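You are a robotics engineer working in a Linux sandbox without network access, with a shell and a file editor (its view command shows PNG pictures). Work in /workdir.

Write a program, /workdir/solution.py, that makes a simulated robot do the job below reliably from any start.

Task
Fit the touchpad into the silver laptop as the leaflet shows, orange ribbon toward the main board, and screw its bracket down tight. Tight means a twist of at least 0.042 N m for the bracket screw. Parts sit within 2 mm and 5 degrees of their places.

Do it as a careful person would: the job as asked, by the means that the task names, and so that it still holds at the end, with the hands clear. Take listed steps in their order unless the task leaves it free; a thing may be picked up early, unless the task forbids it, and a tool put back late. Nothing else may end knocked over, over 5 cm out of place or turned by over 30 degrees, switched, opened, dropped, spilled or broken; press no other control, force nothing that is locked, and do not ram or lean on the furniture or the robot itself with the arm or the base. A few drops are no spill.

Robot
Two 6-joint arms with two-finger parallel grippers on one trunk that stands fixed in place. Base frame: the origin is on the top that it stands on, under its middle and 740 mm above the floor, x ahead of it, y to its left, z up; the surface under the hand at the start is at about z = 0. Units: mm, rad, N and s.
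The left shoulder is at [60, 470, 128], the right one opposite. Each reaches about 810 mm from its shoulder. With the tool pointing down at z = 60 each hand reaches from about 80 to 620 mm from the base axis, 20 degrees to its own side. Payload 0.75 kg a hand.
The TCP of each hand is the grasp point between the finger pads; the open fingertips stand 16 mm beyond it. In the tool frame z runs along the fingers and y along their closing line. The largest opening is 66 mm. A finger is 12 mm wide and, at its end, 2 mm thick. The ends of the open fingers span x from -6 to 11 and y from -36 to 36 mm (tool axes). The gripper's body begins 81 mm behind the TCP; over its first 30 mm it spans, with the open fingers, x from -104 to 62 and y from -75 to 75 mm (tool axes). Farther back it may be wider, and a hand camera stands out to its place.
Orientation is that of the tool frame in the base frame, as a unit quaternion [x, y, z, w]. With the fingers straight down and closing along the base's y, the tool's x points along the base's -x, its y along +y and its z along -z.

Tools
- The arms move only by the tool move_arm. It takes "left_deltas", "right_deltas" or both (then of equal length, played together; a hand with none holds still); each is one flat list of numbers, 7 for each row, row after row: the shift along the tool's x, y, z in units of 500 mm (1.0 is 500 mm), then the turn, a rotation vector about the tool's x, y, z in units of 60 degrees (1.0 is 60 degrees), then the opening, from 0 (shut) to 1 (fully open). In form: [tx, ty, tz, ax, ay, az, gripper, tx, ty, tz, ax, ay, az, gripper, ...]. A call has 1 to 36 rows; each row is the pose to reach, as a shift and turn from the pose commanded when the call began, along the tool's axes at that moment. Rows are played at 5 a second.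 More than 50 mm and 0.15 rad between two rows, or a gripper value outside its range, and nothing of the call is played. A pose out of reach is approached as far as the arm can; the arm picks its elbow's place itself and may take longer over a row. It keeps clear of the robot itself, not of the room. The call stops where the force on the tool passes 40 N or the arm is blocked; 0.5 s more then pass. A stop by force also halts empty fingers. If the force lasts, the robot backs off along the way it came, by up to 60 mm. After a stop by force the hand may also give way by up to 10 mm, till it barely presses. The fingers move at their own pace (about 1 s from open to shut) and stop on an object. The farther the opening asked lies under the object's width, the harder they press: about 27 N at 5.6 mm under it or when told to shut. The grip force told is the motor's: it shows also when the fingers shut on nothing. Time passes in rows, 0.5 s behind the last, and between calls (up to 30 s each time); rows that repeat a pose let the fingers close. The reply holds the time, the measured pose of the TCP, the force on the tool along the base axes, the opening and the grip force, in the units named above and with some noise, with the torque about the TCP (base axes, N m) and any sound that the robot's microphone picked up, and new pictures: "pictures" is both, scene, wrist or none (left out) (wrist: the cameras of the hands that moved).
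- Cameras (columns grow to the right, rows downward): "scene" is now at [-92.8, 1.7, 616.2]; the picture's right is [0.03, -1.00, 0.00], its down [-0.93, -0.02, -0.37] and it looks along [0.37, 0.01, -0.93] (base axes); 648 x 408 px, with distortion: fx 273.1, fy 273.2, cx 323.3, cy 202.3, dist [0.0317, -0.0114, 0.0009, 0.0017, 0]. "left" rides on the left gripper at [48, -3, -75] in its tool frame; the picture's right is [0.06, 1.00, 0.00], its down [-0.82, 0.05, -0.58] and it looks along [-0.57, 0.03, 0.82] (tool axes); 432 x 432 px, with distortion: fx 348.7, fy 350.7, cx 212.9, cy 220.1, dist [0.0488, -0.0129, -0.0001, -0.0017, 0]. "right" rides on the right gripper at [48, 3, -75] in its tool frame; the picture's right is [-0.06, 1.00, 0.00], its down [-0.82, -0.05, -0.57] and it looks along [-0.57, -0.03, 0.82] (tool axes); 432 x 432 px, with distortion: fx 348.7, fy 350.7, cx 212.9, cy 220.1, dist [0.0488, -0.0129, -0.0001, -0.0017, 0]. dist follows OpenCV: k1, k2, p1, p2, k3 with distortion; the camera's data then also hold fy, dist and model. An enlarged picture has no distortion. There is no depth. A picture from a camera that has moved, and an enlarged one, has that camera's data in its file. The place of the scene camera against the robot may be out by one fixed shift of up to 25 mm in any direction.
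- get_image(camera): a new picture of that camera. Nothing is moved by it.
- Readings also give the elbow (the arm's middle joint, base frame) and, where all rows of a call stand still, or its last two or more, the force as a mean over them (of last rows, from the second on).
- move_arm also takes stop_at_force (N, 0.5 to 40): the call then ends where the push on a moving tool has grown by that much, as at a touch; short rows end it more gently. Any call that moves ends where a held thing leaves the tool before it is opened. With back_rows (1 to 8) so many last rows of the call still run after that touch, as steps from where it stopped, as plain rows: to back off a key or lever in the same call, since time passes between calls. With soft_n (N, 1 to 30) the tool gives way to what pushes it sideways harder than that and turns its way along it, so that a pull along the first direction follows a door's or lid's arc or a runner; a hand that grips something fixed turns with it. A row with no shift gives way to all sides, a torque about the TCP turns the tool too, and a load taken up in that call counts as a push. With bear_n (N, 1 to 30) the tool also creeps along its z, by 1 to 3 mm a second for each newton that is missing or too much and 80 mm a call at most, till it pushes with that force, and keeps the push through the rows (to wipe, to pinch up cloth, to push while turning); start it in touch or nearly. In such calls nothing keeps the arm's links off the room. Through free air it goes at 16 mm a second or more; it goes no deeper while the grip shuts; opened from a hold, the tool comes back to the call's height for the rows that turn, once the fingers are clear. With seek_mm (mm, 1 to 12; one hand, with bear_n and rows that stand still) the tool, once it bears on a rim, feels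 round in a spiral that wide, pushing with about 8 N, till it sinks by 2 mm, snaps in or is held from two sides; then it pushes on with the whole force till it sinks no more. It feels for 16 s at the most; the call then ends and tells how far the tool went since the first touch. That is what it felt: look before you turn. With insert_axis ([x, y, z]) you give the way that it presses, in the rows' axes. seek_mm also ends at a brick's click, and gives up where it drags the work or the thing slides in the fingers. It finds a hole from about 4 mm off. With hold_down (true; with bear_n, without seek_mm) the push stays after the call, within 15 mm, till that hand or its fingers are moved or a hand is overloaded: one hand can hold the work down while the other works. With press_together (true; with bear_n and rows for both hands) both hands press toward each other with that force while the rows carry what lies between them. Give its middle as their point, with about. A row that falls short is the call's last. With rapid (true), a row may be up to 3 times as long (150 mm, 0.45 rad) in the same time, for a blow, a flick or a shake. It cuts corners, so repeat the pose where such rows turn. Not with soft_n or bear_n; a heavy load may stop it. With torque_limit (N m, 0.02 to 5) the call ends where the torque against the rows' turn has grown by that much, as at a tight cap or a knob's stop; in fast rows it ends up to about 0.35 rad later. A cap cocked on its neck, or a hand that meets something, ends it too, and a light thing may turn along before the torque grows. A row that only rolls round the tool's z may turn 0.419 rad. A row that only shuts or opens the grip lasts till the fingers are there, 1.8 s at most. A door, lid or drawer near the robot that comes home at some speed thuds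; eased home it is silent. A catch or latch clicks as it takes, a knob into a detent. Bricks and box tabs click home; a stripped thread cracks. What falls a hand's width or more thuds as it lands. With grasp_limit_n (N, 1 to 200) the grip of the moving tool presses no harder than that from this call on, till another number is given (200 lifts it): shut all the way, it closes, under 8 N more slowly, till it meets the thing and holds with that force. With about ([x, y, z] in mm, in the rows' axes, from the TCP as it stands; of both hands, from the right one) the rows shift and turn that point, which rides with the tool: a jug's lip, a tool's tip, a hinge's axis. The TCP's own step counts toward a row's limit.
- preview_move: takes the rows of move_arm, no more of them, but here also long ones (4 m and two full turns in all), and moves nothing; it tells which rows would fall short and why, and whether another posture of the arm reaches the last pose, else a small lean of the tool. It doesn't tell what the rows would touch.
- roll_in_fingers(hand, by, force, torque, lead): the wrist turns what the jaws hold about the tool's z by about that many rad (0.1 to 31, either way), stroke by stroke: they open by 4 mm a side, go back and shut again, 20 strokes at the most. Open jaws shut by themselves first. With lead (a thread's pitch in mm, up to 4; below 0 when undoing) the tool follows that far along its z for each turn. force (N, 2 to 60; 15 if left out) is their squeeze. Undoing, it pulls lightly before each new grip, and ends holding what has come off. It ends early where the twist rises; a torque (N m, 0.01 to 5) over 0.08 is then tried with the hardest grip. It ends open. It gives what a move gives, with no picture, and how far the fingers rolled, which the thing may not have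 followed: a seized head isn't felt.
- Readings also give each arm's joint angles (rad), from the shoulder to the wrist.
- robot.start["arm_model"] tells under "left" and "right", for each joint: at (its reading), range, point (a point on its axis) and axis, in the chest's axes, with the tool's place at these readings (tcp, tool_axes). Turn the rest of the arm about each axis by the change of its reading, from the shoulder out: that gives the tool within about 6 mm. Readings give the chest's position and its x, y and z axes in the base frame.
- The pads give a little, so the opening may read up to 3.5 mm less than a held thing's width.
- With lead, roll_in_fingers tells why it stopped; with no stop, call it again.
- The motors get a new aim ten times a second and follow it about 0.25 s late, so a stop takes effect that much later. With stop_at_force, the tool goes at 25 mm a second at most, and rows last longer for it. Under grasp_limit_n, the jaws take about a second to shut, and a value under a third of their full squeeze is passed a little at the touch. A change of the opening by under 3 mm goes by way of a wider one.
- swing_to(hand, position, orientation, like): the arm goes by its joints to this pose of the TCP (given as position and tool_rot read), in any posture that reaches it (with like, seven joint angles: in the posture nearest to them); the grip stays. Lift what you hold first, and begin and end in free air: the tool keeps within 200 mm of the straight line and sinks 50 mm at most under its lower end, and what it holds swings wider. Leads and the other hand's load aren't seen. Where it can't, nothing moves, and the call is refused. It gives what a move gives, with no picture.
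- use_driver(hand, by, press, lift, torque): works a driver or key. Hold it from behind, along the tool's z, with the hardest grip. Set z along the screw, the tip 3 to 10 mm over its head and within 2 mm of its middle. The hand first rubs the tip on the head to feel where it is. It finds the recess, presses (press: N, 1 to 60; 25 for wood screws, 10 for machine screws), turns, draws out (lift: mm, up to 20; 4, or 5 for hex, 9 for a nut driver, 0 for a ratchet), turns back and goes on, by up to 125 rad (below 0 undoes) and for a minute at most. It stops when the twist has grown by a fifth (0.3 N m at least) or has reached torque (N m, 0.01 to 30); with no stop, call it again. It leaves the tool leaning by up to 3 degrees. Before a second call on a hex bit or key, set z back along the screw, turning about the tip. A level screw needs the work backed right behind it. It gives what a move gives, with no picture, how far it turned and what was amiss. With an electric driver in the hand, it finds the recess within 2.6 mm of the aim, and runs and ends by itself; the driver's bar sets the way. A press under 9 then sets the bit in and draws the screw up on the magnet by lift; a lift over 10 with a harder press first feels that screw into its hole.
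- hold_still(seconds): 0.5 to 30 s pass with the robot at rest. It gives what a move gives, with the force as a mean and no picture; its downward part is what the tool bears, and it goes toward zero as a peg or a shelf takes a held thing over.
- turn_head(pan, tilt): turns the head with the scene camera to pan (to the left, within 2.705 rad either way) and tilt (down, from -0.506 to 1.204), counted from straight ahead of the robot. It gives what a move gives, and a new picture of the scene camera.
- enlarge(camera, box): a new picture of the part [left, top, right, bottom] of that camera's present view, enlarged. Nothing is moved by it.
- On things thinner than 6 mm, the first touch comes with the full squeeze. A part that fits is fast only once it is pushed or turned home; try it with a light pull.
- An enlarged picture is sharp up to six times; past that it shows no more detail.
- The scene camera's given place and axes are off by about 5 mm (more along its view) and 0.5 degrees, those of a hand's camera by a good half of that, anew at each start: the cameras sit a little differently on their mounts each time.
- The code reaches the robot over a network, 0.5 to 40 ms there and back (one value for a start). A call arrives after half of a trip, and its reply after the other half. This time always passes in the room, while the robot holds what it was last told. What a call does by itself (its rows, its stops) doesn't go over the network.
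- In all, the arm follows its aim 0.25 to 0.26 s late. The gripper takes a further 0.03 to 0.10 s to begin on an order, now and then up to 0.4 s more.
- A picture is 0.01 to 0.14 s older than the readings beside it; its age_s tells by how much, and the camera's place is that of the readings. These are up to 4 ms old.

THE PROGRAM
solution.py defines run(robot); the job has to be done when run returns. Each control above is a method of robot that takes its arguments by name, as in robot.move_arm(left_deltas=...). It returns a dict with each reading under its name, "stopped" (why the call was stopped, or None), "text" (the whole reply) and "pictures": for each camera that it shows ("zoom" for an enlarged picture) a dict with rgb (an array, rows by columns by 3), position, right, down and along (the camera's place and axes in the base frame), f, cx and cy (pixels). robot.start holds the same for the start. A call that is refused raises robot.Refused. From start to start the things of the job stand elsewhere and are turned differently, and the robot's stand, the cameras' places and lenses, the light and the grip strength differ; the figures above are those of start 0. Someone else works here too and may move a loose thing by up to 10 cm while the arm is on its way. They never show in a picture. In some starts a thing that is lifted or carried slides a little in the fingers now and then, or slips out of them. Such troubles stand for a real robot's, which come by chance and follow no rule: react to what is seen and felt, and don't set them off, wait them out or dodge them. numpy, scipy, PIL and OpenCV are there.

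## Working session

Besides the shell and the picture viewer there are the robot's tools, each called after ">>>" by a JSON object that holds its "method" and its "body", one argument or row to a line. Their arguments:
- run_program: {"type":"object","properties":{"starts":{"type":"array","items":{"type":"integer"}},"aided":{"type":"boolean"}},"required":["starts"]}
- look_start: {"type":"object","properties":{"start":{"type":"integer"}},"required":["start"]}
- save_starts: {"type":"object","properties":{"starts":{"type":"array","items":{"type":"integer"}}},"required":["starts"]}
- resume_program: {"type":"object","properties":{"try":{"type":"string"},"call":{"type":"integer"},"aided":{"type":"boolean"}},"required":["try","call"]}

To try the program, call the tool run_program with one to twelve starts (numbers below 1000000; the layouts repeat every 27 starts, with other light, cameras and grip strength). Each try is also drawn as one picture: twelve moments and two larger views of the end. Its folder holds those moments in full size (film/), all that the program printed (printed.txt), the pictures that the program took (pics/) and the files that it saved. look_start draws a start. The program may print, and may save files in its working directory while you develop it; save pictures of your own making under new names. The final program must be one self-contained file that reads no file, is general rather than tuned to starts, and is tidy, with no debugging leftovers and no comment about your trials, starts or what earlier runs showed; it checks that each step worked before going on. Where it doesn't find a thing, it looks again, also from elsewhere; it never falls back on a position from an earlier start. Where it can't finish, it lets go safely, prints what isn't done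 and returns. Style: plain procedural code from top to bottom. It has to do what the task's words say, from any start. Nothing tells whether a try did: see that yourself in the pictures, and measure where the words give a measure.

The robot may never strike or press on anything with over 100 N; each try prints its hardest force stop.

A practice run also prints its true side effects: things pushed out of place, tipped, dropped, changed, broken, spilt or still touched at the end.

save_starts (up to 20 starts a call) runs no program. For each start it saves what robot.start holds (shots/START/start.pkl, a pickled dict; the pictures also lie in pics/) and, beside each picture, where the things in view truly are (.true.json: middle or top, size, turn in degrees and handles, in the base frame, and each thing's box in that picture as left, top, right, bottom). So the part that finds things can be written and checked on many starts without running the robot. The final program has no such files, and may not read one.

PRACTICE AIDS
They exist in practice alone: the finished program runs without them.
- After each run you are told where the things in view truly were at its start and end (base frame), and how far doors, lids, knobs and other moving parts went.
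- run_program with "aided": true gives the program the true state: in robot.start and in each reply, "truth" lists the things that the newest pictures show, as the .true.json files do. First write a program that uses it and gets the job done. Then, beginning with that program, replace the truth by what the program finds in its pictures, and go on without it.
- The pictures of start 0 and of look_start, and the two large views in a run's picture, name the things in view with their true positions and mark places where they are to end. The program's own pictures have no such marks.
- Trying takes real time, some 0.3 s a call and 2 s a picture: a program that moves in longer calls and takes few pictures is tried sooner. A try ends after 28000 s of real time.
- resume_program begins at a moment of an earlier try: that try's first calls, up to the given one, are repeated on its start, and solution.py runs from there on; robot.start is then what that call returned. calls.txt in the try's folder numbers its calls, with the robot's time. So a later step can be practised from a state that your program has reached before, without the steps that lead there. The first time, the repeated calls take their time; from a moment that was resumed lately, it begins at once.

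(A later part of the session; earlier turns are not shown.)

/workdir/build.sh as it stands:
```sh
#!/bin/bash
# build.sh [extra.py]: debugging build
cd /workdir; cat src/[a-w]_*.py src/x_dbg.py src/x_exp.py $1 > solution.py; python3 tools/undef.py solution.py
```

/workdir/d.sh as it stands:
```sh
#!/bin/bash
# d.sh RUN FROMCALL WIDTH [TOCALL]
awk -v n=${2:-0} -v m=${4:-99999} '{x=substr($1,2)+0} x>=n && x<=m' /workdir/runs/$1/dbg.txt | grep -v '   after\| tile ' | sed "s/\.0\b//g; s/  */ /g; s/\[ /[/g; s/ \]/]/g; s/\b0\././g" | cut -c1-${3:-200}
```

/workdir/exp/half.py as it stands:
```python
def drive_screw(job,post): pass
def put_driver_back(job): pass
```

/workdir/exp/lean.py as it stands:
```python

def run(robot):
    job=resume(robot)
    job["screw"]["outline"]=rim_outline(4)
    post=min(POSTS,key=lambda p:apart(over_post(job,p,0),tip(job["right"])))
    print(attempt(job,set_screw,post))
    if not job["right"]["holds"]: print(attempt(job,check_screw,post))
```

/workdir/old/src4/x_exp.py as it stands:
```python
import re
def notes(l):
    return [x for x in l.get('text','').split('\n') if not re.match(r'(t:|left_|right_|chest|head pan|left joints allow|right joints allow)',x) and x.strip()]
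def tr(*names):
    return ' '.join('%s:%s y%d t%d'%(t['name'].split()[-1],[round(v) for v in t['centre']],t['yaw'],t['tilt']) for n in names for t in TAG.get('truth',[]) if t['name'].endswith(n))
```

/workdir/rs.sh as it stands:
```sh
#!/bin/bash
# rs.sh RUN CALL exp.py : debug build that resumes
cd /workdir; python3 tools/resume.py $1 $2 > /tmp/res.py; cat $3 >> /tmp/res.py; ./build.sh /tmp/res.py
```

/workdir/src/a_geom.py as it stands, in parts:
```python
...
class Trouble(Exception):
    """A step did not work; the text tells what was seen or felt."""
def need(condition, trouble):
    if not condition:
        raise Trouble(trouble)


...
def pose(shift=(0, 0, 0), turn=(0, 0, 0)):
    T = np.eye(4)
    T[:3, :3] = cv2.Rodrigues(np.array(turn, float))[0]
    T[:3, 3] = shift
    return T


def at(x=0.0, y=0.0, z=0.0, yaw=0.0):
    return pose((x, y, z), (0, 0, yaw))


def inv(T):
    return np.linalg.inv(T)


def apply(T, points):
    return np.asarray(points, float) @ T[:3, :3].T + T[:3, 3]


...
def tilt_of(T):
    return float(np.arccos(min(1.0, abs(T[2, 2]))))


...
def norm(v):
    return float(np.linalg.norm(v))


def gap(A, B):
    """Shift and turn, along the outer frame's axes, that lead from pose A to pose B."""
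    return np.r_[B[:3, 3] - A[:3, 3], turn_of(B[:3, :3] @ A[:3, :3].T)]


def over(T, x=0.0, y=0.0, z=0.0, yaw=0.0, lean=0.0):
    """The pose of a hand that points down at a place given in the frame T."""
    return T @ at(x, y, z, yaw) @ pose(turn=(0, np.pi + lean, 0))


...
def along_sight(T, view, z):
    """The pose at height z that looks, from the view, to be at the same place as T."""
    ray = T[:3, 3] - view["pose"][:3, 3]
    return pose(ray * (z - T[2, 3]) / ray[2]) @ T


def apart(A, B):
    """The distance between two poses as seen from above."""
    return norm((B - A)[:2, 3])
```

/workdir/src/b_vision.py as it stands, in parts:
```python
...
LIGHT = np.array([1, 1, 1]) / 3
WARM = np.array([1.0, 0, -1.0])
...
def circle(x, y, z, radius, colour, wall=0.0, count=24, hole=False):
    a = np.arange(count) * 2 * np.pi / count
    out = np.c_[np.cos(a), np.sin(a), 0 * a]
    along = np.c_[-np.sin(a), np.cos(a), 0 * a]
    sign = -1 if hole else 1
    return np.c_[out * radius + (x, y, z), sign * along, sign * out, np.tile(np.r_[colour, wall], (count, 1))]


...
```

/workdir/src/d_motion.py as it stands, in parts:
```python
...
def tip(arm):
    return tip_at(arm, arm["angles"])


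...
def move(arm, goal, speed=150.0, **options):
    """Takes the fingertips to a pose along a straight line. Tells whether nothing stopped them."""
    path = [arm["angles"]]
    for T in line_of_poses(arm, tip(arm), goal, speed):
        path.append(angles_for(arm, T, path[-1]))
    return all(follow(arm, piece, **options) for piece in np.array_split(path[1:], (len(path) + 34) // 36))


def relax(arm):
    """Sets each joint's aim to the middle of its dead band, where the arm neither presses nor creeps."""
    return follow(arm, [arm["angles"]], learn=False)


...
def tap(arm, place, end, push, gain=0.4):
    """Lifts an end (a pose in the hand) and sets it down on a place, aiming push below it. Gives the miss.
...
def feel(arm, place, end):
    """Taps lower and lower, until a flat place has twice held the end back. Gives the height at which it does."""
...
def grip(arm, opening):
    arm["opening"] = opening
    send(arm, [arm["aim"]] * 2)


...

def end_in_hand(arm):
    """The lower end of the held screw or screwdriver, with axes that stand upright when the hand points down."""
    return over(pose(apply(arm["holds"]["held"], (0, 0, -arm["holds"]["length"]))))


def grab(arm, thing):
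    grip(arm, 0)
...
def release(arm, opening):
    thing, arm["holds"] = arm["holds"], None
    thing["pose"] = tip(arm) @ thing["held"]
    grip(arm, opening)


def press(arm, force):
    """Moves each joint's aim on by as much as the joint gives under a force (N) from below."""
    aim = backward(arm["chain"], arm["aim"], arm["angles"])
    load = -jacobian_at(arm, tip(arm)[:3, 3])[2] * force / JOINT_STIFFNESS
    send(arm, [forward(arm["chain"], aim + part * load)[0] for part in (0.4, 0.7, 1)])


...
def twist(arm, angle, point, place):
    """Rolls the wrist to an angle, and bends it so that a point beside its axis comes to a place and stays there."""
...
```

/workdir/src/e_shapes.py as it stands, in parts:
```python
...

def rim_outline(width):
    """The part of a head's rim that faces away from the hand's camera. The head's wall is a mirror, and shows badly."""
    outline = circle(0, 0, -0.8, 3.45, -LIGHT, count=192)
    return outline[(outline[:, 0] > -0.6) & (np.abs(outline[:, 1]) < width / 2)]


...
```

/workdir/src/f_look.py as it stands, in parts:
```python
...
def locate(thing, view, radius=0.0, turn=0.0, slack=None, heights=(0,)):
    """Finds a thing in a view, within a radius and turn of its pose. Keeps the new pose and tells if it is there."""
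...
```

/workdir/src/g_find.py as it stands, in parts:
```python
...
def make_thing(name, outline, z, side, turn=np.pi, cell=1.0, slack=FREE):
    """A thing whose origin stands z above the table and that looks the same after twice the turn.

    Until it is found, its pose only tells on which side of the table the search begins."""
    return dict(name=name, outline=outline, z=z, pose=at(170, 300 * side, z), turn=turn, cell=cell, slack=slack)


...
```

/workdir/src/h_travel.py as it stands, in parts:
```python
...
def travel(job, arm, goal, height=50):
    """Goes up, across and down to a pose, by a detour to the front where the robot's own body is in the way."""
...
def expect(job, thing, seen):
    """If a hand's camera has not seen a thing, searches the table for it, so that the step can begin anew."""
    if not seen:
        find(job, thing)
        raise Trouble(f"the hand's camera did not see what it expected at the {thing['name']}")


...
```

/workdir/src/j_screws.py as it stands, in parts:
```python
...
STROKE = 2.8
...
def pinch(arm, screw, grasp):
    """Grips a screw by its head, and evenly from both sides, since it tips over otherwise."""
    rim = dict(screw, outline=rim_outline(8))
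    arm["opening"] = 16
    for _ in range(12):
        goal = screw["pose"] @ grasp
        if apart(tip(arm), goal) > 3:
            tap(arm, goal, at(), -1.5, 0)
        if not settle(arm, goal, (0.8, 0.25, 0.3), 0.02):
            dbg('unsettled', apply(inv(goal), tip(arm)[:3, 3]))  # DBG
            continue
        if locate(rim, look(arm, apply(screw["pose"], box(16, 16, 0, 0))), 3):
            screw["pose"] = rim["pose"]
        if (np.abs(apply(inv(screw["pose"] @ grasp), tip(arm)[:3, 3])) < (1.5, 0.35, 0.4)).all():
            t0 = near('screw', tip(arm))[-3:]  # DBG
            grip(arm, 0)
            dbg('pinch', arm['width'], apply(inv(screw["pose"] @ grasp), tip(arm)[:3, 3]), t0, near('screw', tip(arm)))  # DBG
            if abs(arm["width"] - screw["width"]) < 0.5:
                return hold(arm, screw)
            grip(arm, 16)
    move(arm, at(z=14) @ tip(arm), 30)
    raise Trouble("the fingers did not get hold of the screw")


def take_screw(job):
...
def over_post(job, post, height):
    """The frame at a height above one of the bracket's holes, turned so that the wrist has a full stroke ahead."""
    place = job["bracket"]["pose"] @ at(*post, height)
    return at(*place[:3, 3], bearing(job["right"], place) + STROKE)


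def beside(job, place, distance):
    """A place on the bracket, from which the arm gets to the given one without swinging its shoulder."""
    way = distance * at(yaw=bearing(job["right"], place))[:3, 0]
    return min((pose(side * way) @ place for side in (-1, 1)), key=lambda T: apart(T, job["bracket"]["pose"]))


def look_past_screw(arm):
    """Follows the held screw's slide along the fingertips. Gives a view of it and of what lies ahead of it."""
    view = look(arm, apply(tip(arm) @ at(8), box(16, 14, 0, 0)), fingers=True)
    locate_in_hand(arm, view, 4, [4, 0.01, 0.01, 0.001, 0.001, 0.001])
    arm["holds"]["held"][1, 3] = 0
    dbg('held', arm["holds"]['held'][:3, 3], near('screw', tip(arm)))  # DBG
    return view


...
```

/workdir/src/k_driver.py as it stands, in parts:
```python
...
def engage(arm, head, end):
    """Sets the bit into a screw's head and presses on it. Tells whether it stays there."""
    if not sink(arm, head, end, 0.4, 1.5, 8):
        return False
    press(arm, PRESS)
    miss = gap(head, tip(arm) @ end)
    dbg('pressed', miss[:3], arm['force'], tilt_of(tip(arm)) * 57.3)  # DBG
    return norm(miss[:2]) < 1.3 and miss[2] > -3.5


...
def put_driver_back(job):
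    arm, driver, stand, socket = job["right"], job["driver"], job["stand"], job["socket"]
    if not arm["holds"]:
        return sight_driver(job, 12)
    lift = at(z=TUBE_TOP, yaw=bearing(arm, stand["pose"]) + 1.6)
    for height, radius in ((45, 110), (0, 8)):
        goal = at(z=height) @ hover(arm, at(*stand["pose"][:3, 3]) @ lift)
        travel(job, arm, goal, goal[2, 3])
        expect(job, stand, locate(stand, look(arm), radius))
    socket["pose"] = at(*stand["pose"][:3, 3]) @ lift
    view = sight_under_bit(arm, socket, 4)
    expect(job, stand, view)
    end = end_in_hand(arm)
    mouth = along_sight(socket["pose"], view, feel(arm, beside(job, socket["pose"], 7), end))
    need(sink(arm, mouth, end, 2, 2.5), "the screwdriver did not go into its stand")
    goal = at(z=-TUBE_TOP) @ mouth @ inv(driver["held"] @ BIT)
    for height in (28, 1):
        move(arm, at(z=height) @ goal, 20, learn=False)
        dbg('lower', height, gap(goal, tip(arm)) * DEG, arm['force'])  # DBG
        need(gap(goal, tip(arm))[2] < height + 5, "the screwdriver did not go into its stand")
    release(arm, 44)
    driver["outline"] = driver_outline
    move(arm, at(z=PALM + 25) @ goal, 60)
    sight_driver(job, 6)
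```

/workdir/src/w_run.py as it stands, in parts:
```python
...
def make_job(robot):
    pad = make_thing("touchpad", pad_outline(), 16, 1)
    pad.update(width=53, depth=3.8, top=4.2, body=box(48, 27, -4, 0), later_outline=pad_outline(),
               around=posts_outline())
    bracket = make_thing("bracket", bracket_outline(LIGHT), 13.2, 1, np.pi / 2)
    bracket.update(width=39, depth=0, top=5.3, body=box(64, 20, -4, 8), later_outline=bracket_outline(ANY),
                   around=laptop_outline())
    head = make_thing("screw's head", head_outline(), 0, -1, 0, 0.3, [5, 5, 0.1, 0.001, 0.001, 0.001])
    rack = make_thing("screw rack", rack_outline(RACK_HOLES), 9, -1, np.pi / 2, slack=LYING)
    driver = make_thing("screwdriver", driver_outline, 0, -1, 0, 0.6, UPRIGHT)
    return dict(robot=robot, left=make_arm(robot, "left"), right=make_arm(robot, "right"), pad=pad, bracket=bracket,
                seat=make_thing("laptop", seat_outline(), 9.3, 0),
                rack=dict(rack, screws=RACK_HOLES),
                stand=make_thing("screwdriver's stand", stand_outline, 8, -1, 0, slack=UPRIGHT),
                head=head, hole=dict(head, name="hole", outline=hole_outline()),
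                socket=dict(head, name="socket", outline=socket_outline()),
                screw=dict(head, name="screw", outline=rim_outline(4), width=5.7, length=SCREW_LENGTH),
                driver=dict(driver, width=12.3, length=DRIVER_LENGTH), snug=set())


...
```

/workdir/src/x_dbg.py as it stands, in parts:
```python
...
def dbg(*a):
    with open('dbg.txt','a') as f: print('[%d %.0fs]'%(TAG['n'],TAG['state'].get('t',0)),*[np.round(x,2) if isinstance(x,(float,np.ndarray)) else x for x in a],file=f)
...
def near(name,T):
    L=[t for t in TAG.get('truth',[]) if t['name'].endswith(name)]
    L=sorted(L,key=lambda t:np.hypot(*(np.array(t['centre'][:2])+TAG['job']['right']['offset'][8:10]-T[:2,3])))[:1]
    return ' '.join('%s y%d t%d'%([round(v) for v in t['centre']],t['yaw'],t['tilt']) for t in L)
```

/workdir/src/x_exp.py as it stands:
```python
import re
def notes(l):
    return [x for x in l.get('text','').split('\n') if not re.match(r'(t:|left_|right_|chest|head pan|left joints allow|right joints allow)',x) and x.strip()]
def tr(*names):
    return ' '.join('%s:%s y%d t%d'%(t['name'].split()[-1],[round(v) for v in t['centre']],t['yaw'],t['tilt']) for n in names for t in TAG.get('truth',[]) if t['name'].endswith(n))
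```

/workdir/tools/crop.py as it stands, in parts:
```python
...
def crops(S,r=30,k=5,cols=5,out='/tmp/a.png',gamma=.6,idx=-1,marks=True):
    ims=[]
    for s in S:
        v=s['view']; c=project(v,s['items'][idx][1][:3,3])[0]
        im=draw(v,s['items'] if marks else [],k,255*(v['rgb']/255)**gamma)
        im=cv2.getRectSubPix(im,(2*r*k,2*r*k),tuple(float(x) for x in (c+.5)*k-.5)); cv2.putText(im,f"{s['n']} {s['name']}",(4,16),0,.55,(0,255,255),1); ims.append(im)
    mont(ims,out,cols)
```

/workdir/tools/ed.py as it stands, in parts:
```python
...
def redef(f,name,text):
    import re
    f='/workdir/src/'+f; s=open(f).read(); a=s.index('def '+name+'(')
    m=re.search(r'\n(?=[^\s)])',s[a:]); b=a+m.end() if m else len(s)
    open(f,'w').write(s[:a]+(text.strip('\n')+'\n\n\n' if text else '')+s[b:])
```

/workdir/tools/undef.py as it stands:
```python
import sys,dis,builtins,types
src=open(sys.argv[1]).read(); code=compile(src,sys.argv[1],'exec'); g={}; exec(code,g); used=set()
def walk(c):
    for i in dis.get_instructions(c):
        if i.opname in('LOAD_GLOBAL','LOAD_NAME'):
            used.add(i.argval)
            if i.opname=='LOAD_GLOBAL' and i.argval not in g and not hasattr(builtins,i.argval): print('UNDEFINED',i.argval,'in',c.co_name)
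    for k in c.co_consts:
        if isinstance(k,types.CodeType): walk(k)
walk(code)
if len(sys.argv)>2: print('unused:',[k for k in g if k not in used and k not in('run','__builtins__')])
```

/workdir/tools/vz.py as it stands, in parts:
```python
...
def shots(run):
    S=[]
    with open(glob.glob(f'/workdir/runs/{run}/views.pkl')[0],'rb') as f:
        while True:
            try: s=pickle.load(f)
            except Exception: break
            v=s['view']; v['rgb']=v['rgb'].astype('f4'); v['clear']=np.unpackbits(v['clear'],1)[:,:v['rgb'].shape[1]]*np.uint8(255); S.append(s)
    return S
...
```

```bash
cd /workdir; python3 - <<'E'
from tools.crop import *
S=[s for s in shots('058_start25') if s['name']=="screw's head" and s['view']['f']>1200]
for r,z,col in ((3.45,-.8,-LIGHT),(3.4,-.8,-LIGHT),(3.42,-1,-LIGHT),(3.42,-1,-WARM),(3.46,-1,-WARM)):
    R=[];K=[]
    for s in S:
        o=circle(0,0,z,r,col,count=192); o=o[o[:,0]>-.6]
        th=make_thing('x',o,0,0,0,0.3,[5,5,.1,.001,.001,.001]); T=th['pose']=s['items'][0][1]
        ok=locate(th,s['view'],3); R.append([th.get('share',0),*apply(inv(T),th['pose'][:3,3])[:2]]); K.append(dict(s,items=[(o,th['pose'])]))
    print(r,z,np.percentile(R,[0,10,50,90,100],axis=0).T.round(2).ravel())
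    if z==-1 and col[1]: crops(K[::9],64,3,4)
E
```

```text
3.45 -0.8 [ 0.68  0.68  0.72  0.88  0.98 -0.44 -0.43 -0.2  -0.15 -0.11 -0.2  -0.19 -0.17  0.18  0.2 ]
3.4 -0.8 [ 0.64  0.65  0.67  0.85  0.98 -0.41 -0.4  -0.17 -0.13 -0.08 -0.22 -0.21 -0.15  0.16  0.22]
3.42 -1 [ 0.66  0.67  0.7   0.85  0.99 -0.32 -0.3  -0.08 -0.04  0.01 -0.22 -0.21 -0.16  0.16  0.21]
3.42 -1 [ 0.66  0.7   0.88  1.    1.   -0.08 -0.07  0.15  0.22  0.28 -0.24 -0.21 -0.19  0.16  0.19]
3.46 -1 [ 0.7   0.74  0.88  1.    1.   -0.1  -0.09  0.12  0.2   0.25 -0.22 -0.21 -0.19  0.17  0.19]
```

View /tmp/a.png

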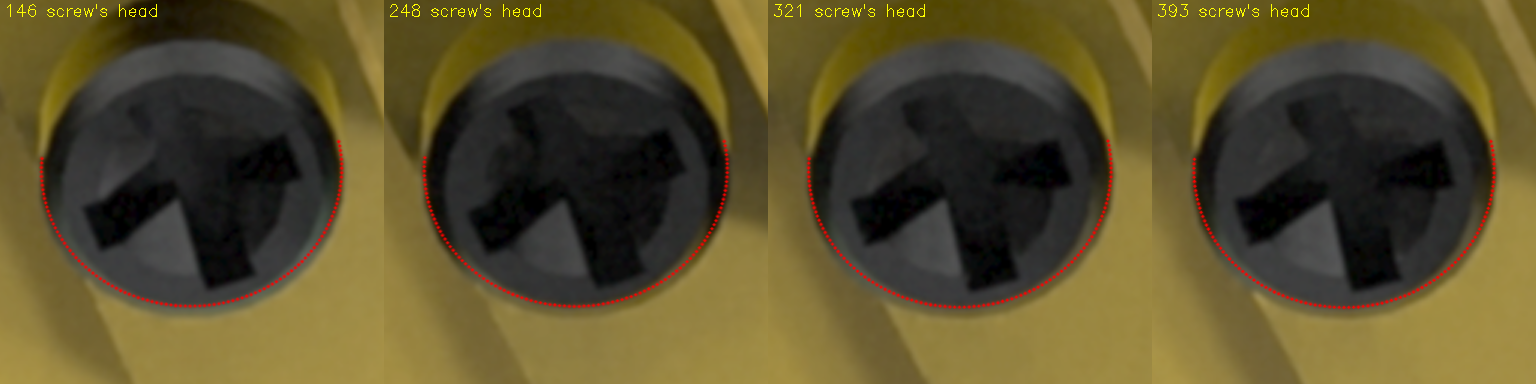

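```bash
cd /workdir; python3 - <<'E'
from tools.ed import *
redef('e_shapes.py','rim_outline','''
def rim_outline(width, colour):
    """The middle of that half of a head's rim where a hand's camera doesn't see the head's mirroring wall."""
    outline = circle(0, 0, -0.9, 3.45, colour, count=192)
    return outline[(outline[:, 0] > -0.2) & (np.abs(outline[:, 1]) < width / 2)]
''')
sub('w_run.py','rim_outline(4)','rim_outline(4, -LIGHT)'); sub('j_screws.py','rim_outline(8)','rim_outline(8, -WARM)'); sub('/workdir/exp/lean.py','rim_outline(4)','rim_outline(4, -LIGHT)')
E
./d.sh 057_start11 262 100 269; ./rs.sh 057_start11 264 exp/lean.py; cat > q.sh <<'E'
#!/bin/bash
# q.sh RUN FROM TO : compact
cd /workdir; ./d.sh $1 ${2:-0} ${4:-110} ${3:-99999} | sed 's/ [0-9]*s\]//' | grep -v locate | awk '{if($2=="tap") printf "%s ",$6; else print}' | sed 's/\] / /g'
E
chmod +x q.sh
```

```text
[263 252s] pinch 6 [-.42 -.1 -.18] [8, -241, 14] y-78 t24
[269 261s] locate screw 1 .67 [-.09 -.14 -.01 -. -. .] @ [154.55 -36.56 38.82]
[269 261s] held [2.29 . -3.24] [150, -34, 35] y59 t23
[269 261s] locate hole .79 .88 [-.03 -1.65 -. . -. -.] @ [159.11 -32.27 14.6]
```

>>> {"method": "resume_program", "body": {
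  "try": "057_start11",
  "call": 264,
  "aided": true
}}

```text
start 11: the program ran to its end; ended at 452 s after 112 calls; force stops 0; side effects: none; picture: runs/059_start11/film.png
truly, at the start (base frame, mm): green touchpad middle [280.0, 360.0, 14.0], turned -52.0 degrees; touchpad bracket middle [206.0, 308.0, 16.0], turned -57.0 degrees; small screwdriver middle [305.0, -241.0, 76.0], turned -86.0 degrees; leaflet middle [468.0, -51.0, 133.0], turned -87.0 degrees; screwdriver stand middle [304.0, -240.0, 23.0], turned -86.0 degrees; silver laptop middle [208.0, 30.0, 10.0], turned -90.0 degrees; parts board middle [243.0, 334.0, 6.0], turned -55.0 degrees; screw rack middle [22.0, -252.0, 7.0], turned -63.0 degrees; duct tape middle [530.0, -390.0, 24.0], turned -90.0 degrees; mug middle [520.0, 430.0, 48.0], turned 60.0 degrees
truly, at the end (base frame, mm): green touchpad middle [139.0, 29.0, 11.0], turned -90.0 degrees; touchpad bracket middle [139.0, 29.0, 18.0], turned -90.0 degrees; bracket screw middle [125.0, 87.0, 17.0], turned 155.0 degrees; bracket screw middle [126.0, -4.0, 18.0], turned 34.0 degrees; silver laptop middle [208.0, 29.0, 10.0], turned -90.0 degrees; screw rack middle [10.0, -257.0, 7.0], turned -78.0 degrees; parts board middle [243.0, 334.0, 6.0], turned -55.0 degrees; small screwdriver middle [305.0, -241.0, 76.0], turned -86.0 degrees; leaflet middle [468.0, -51.0, 133.0], turned -87.0 degrees; mug middle [520.0, 430.0, 48.0], turned 60.0 degrees
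truly, parts that move: flat brown box left side turns from 90 (shut) to 0 (open) degrees: 0 at the start, 0 to 0 on the way, 0 at the end
the hand's camera did not see what it expected at the screw rack
a screw does not stand upright in its hole
```

```bash
cd /workdir; ./q.sh 059_start11 | head -50
```

```text
[269 held [2.31 . -3.25 [123, -35, 35 y63 t23
5.07 2.92 4.1 .07 .2 -.1 -.17 .02 -.26 -.1 -.15 .11 -.09 .14 -.06 .33 .21 .22 -.07 -.19 -.18 -.28 -.38 -.05 -.01 [294 TROUBLE set_screw the screw did not go into its hole
[299 held [2.32 . -3.25 [122, -35, 33 y63 t23
4.97 3.95 .36 .66 .36 -.01 -.01 -.02 -.22 -.33 -.2 -.25 -.31 -.18 -.38 -.15 -.53 -.41 -.36 -.03 -.21 -.27 -.8 [322 sunk [-1.45 .77 -.8 [125, -29, 18 y63 t24
[323 sunk [-1.84 1.01 -1.79 [125, -29, 17 y63 t24
[325 eased 7.8 [-2.37 1.27 -1.79 [125, -28, 17 y60 t38
[326 eased 7.8 [.37 .03 -1.61 [127, -28, 17 y65 t45
[327 eased 5.8 [.04 .15 -1.5 [127, -27, 17 y65 t45
[327 TROUBLE set_screw the screw does not go straight into its hole
[331 held [6.44 . -3.21 [123, -33, 32 y62 t45
5.69 4.12 .25 .22 .03 -.38 -.31 -.59 -1.07 [340 sunk [-.97 .07 -1.07 [123, -31, 18 y63 t60
[341 sunk [-.88 .18 -1.44 [123, -31, 18 y63 t64
[343 eased 7.5 [-1.44 -.16 -1.08 [124, -30, 17 y111 t73
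[344 eased 7.5 [-.69 -.57 -.28 [124, -31, 17 y111 t74
[345 eased 5.5 [-.63 -.56 -.18 [124, -31, 17 y130 t74
[345 TROUBLE set_screw the screw does not go straight into its hole
[346 TROUBLE set_screw the screw slipped out of the fingers
[347 grasp screw rack [22.61 -273.71 14.65 .06 0
[362 TROUBLE set_screw the hand's camera did not see what it expected at the screw rack
[368 TROUBLE check_screw a screw does not stand upright in its hole
[370 TROUBLE check_screw a screw does not stand upright in its hole
[372 TROUBLE check_screw a screw does not stand upright in its hole
[374 TROUBLE check_screw a screw does not stand upright in its hole
[376 TROUBLE check_screw a screw does not stand upright in its hole
```

```bash
cd /workdir; python3 - <<'E'
from tools.ed import *
redef('j_screws.py','ease','')
redef('j_screws.py','set_screw','''
def enter_hole(job, post):
    """Brings the held screw's tip into a hole of the bracket, and presses on it. Gives the hole's mouth."""
    arm, screw, hole = job["right"], job["screw"], job["hole"]
    hole["pose"] = over_post(job, post, 0)
    goal = hole["pose"] @ at(0, 0, 14) @ inv(end_in_hand(arm)) @ at(-8)
    travel(job, arm, goal, 35 if apart(tip(arm), goal) > 20 else goal[2, 3])
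    view = look_past_screw(arm)
    expect(job, job["bracket"], locate(hole, view, 7))
    mouth = along_sight(hole["pose"], view, feel(arm, beside(job, hole["pose"], 7), end_in_hand(arm)))
    need(sink(arm, mouth, end_in_hand(arm), 0.7, 3.5, 2.6), "the screw did not go into its hole")
    dbg('sunk', gap(mouth, tip(arm) @ end_in_hand(arm))[:3], near('screw', tip(arm)))  # DBG
    press(arm, 4)
    return mouth


def set_screw(job, post):
    """Sets a screw into a hole of the bracket and gives it its first turn."""
    arm, screw = job["right"], job["screw"]
    if not arm["holds"]:
        take_screw(job)
    mouth = enter_hole(job, post)
    end = end_in_hand(arm)
    x, y, depth = apply(inv(tip(arm) @ end), mouth[:3, 3])
    dbg('pressed', x, y, depth, near('screw', tip(arm)))  # DBG
    if np.hypot(x, y) > 1.6 and tilt_of(screw["held"]) < 0.2:
        screw["held"] = screw["held"] @ at(z=-2) @ pose(turn=(y / 6, -x / 6, 0)) @ at(z=2)
        raise Trouble("the screw sits askew in the fingers")
    if depth < 1.6 and mouth[2, 3] < job["bracket"]["z"] - 1.7:
        grip(arm, 7.3)
        grip(arm, 0)
        raise Trouble("the screw sits too deep in the fingers")
    need(depth > 1.6, "the screw did not go down to its thread")
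    if tilt_of(screw["held"]) < 0.2:
        twist(arm, 1.9, screw["held"][:3, 3], mouth)
        dbg('rolled', gap(mouth, tip(arm) @ end)[:3], arm['width'], near('screw', tip(arm)))  # DBG
        look_past_screw(arm)
        if gap(mouth, tip(arm) @ end)[2] > -1.95 or apart(end, end_in_hand(arm)) > 1.2:
            twist(arm, -STROKE, screw["held"][:3, 3], mouth)
            raise Trouble("the screw's thread did not catch")
    relax(arm)
    release(arm, 11)
    move(arm, at(z=14) @ tip(arm), 30)
''')
sub('j_screws.py','    arm["holds"]["held"][1, 3] = 0\n','')
redef('d_motion.py','sink','''
def sink(arm, mouth, end, least, play, spread):
    """Taps in a spiral, up to spread wide, until the end sinks by least within play of a hole. Tells if it did."""
    for k, radius in enumerate(np.sqrt([0, 0, *np.arange(0, spread ** 2, 0.09 * spread)])):
        aside, trim = radius * at(yaw=2.4 * k)[:3, 0], arm["trim"].copy()
        miss = tap(arm, pose(aside) @ mouth, end, least + 1.2) + aside
        if norm(miss[:2]) < play and miss[2] < -least:
            arm["trim"] = trim
            return True
    return False
''')
redef('d_motion.py','end_in_hand','''
def end_in_hand(arm):
    """The lower end of the held screw or screwdriver. A slight lean is left out, so that the hand stays upright."""
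    end = arm["holds"]["held"] @ at(z=-arm["holds"]["length"])
    return end if tilt_of(end) > 0.2 else over(pose(end[:3, 3]))
''')
sub('k_driver.py','0.4, 1.5, 8)','0.4, 1.5, 0.7)','sink(arm, mouth, end, 2, 2.5)','sink(arm, mouth, end, 2, 2.5, 1.5)')
E
./rs.sh 057_start11 264 exp/lean.py
```

```text
(no output)
```

>>> {"method": "resume_program", "body": {
  "try": "057_start11",
  "call": 264,
  "aided": true
}}

```text
start 11: the program ran to its end; ended at 419 s after 111 calls; force stops 0; side effects: none; picture: runs/060_start11/film.png
truly, at the start (base frame, mm): green touchpad middle [280.0, 360.0, 14.0], turned -52.0 degrees; touchpad bracket middle [206.0, 308.0, 16.0], turned -57.0 degrees; small screwdriver middle [305.0, -241.0, 76.0], turned -86.0 degrees; leaflet middle [468.0, -51.0, 133.0], turned -87.0 degrees; screwdriver stand middle [304.0, -240.0, 23.0], turned -86.0 degrees; silver laptop middle [208.0, 30.0, 10.0], turned -90.0 degrees; parts board middle [243.0, 334.0, 6.0], turned -55.0 degrees; screw rack middle [22.0, -252.0, 7.0], turned -63.0 degrees; duct tape middle [530.0, -390.0, 24.0], turned -90.0 degrees; mug middle [520.0, 430.0, 48.0], turned 60.0 degrees
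truly, at the end (base frame, mm): green touchpad middle [140.0, 27.0, 11.0], turned -89.0 degrees; touchpad bracket middle [140.0, 27.0, 18.0], turned -89.0 degrees; bracket screw middle [125.0, 85.0, 17.0], turned 155.0 degrees; bracket screw middle [125.0, -30.0, 17.0], turned 66.0 degrees; silver laptop middle [209.0, 28.0, 10.0], turned -89.0 degrees; screw rack middle [10.0, -257.0, 7.0], turned -78.0 degrees; parts board middle [243.0, 334.0, 6.0], turned -55.0 degrees; small screwdriver middle [305.0, -241.0, 76.0], turned -86.0 degrees; leaflet middle [468.0, -51.0, 133.0], turned -87.0 degrees; mug middle [520.0, 430.0, 48.0], turned 60.0 degrees
truly, parts that move: flat brown box left front ear turns from 90 (shut) to 0 (open) degrees: -0 at the start, -0 to -0 on the way, -0 at the end; flat brown box left side turns from 90 (shut) to 0 (open) degrees: 0 at the start, 0 to 0 on the way, 0 at the end
the hand's camera did not see what it expected at the screw rack
a screw does not stand upright in its hole
```

```bash
cd /workdir; ./q.sh 060_start11 | head -50
```

```text
[269 held [2.31 . -3.25 [122, -33, 35 y63 t23
4.61 .26 .24 -.16 -.08 -.07 -.06 -.08 -.27 -.08 -.58 -.09 -.07 -.06 -.08 -.36 -.1 . -.08 -.1 -1.82 [290 sunk [-2.42 .71 -1.82 [125, -29, 17 y63 t24
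[291 pressed .03 3.19 2.2 [124, -28, 17 y62 t29
[291 TROUBLE set_screw the screw sits askew in the fingers
[298 held [2.04 -1.01 -2.98 [123, -33, 37 y62 t2
4.6 -1.1 -1.01 -.8 -.02 -.14 -.09 -.53 [307 STOP ['stopped in row 5 (right hand): the held thing left the tool; the commanded pose is now the m
[307 TROUBLE set_screw the screw slipped out of the fingers
[308 grasp screw rack [22.61 -273.71 14.65 .06 0
[325 TROUBLE set_screw the hand's camera did not see what it expected at the screw rack
[326 grasp screw rack [25.98 -305.9 14.75 .07 0
[342 TROUBLE set_screw the hand's camera did not see what it expected at the screw rack
[343 grasp screw rack [19.11 -274.42 14.75 .07 0
[359 TROUBLE set_screw the hand's camera did not see what it expected at the screw rack
[365 TROUBLE check_screw a screw does not stand upright in its hole
[369 TROUBLE check_screw a screw does not stand upright in its hole
[371 TROUBLE check_screw a screw does not stand upright in its hole
[373 TROUBLE check_screw a screw does not stand upright in its hole
[375 TROUBLE check_screw a screw does not stand upright in its hole
```

```bash
cd /workdir; ./build.sh exp/half.py
```

```text
(no output)
```

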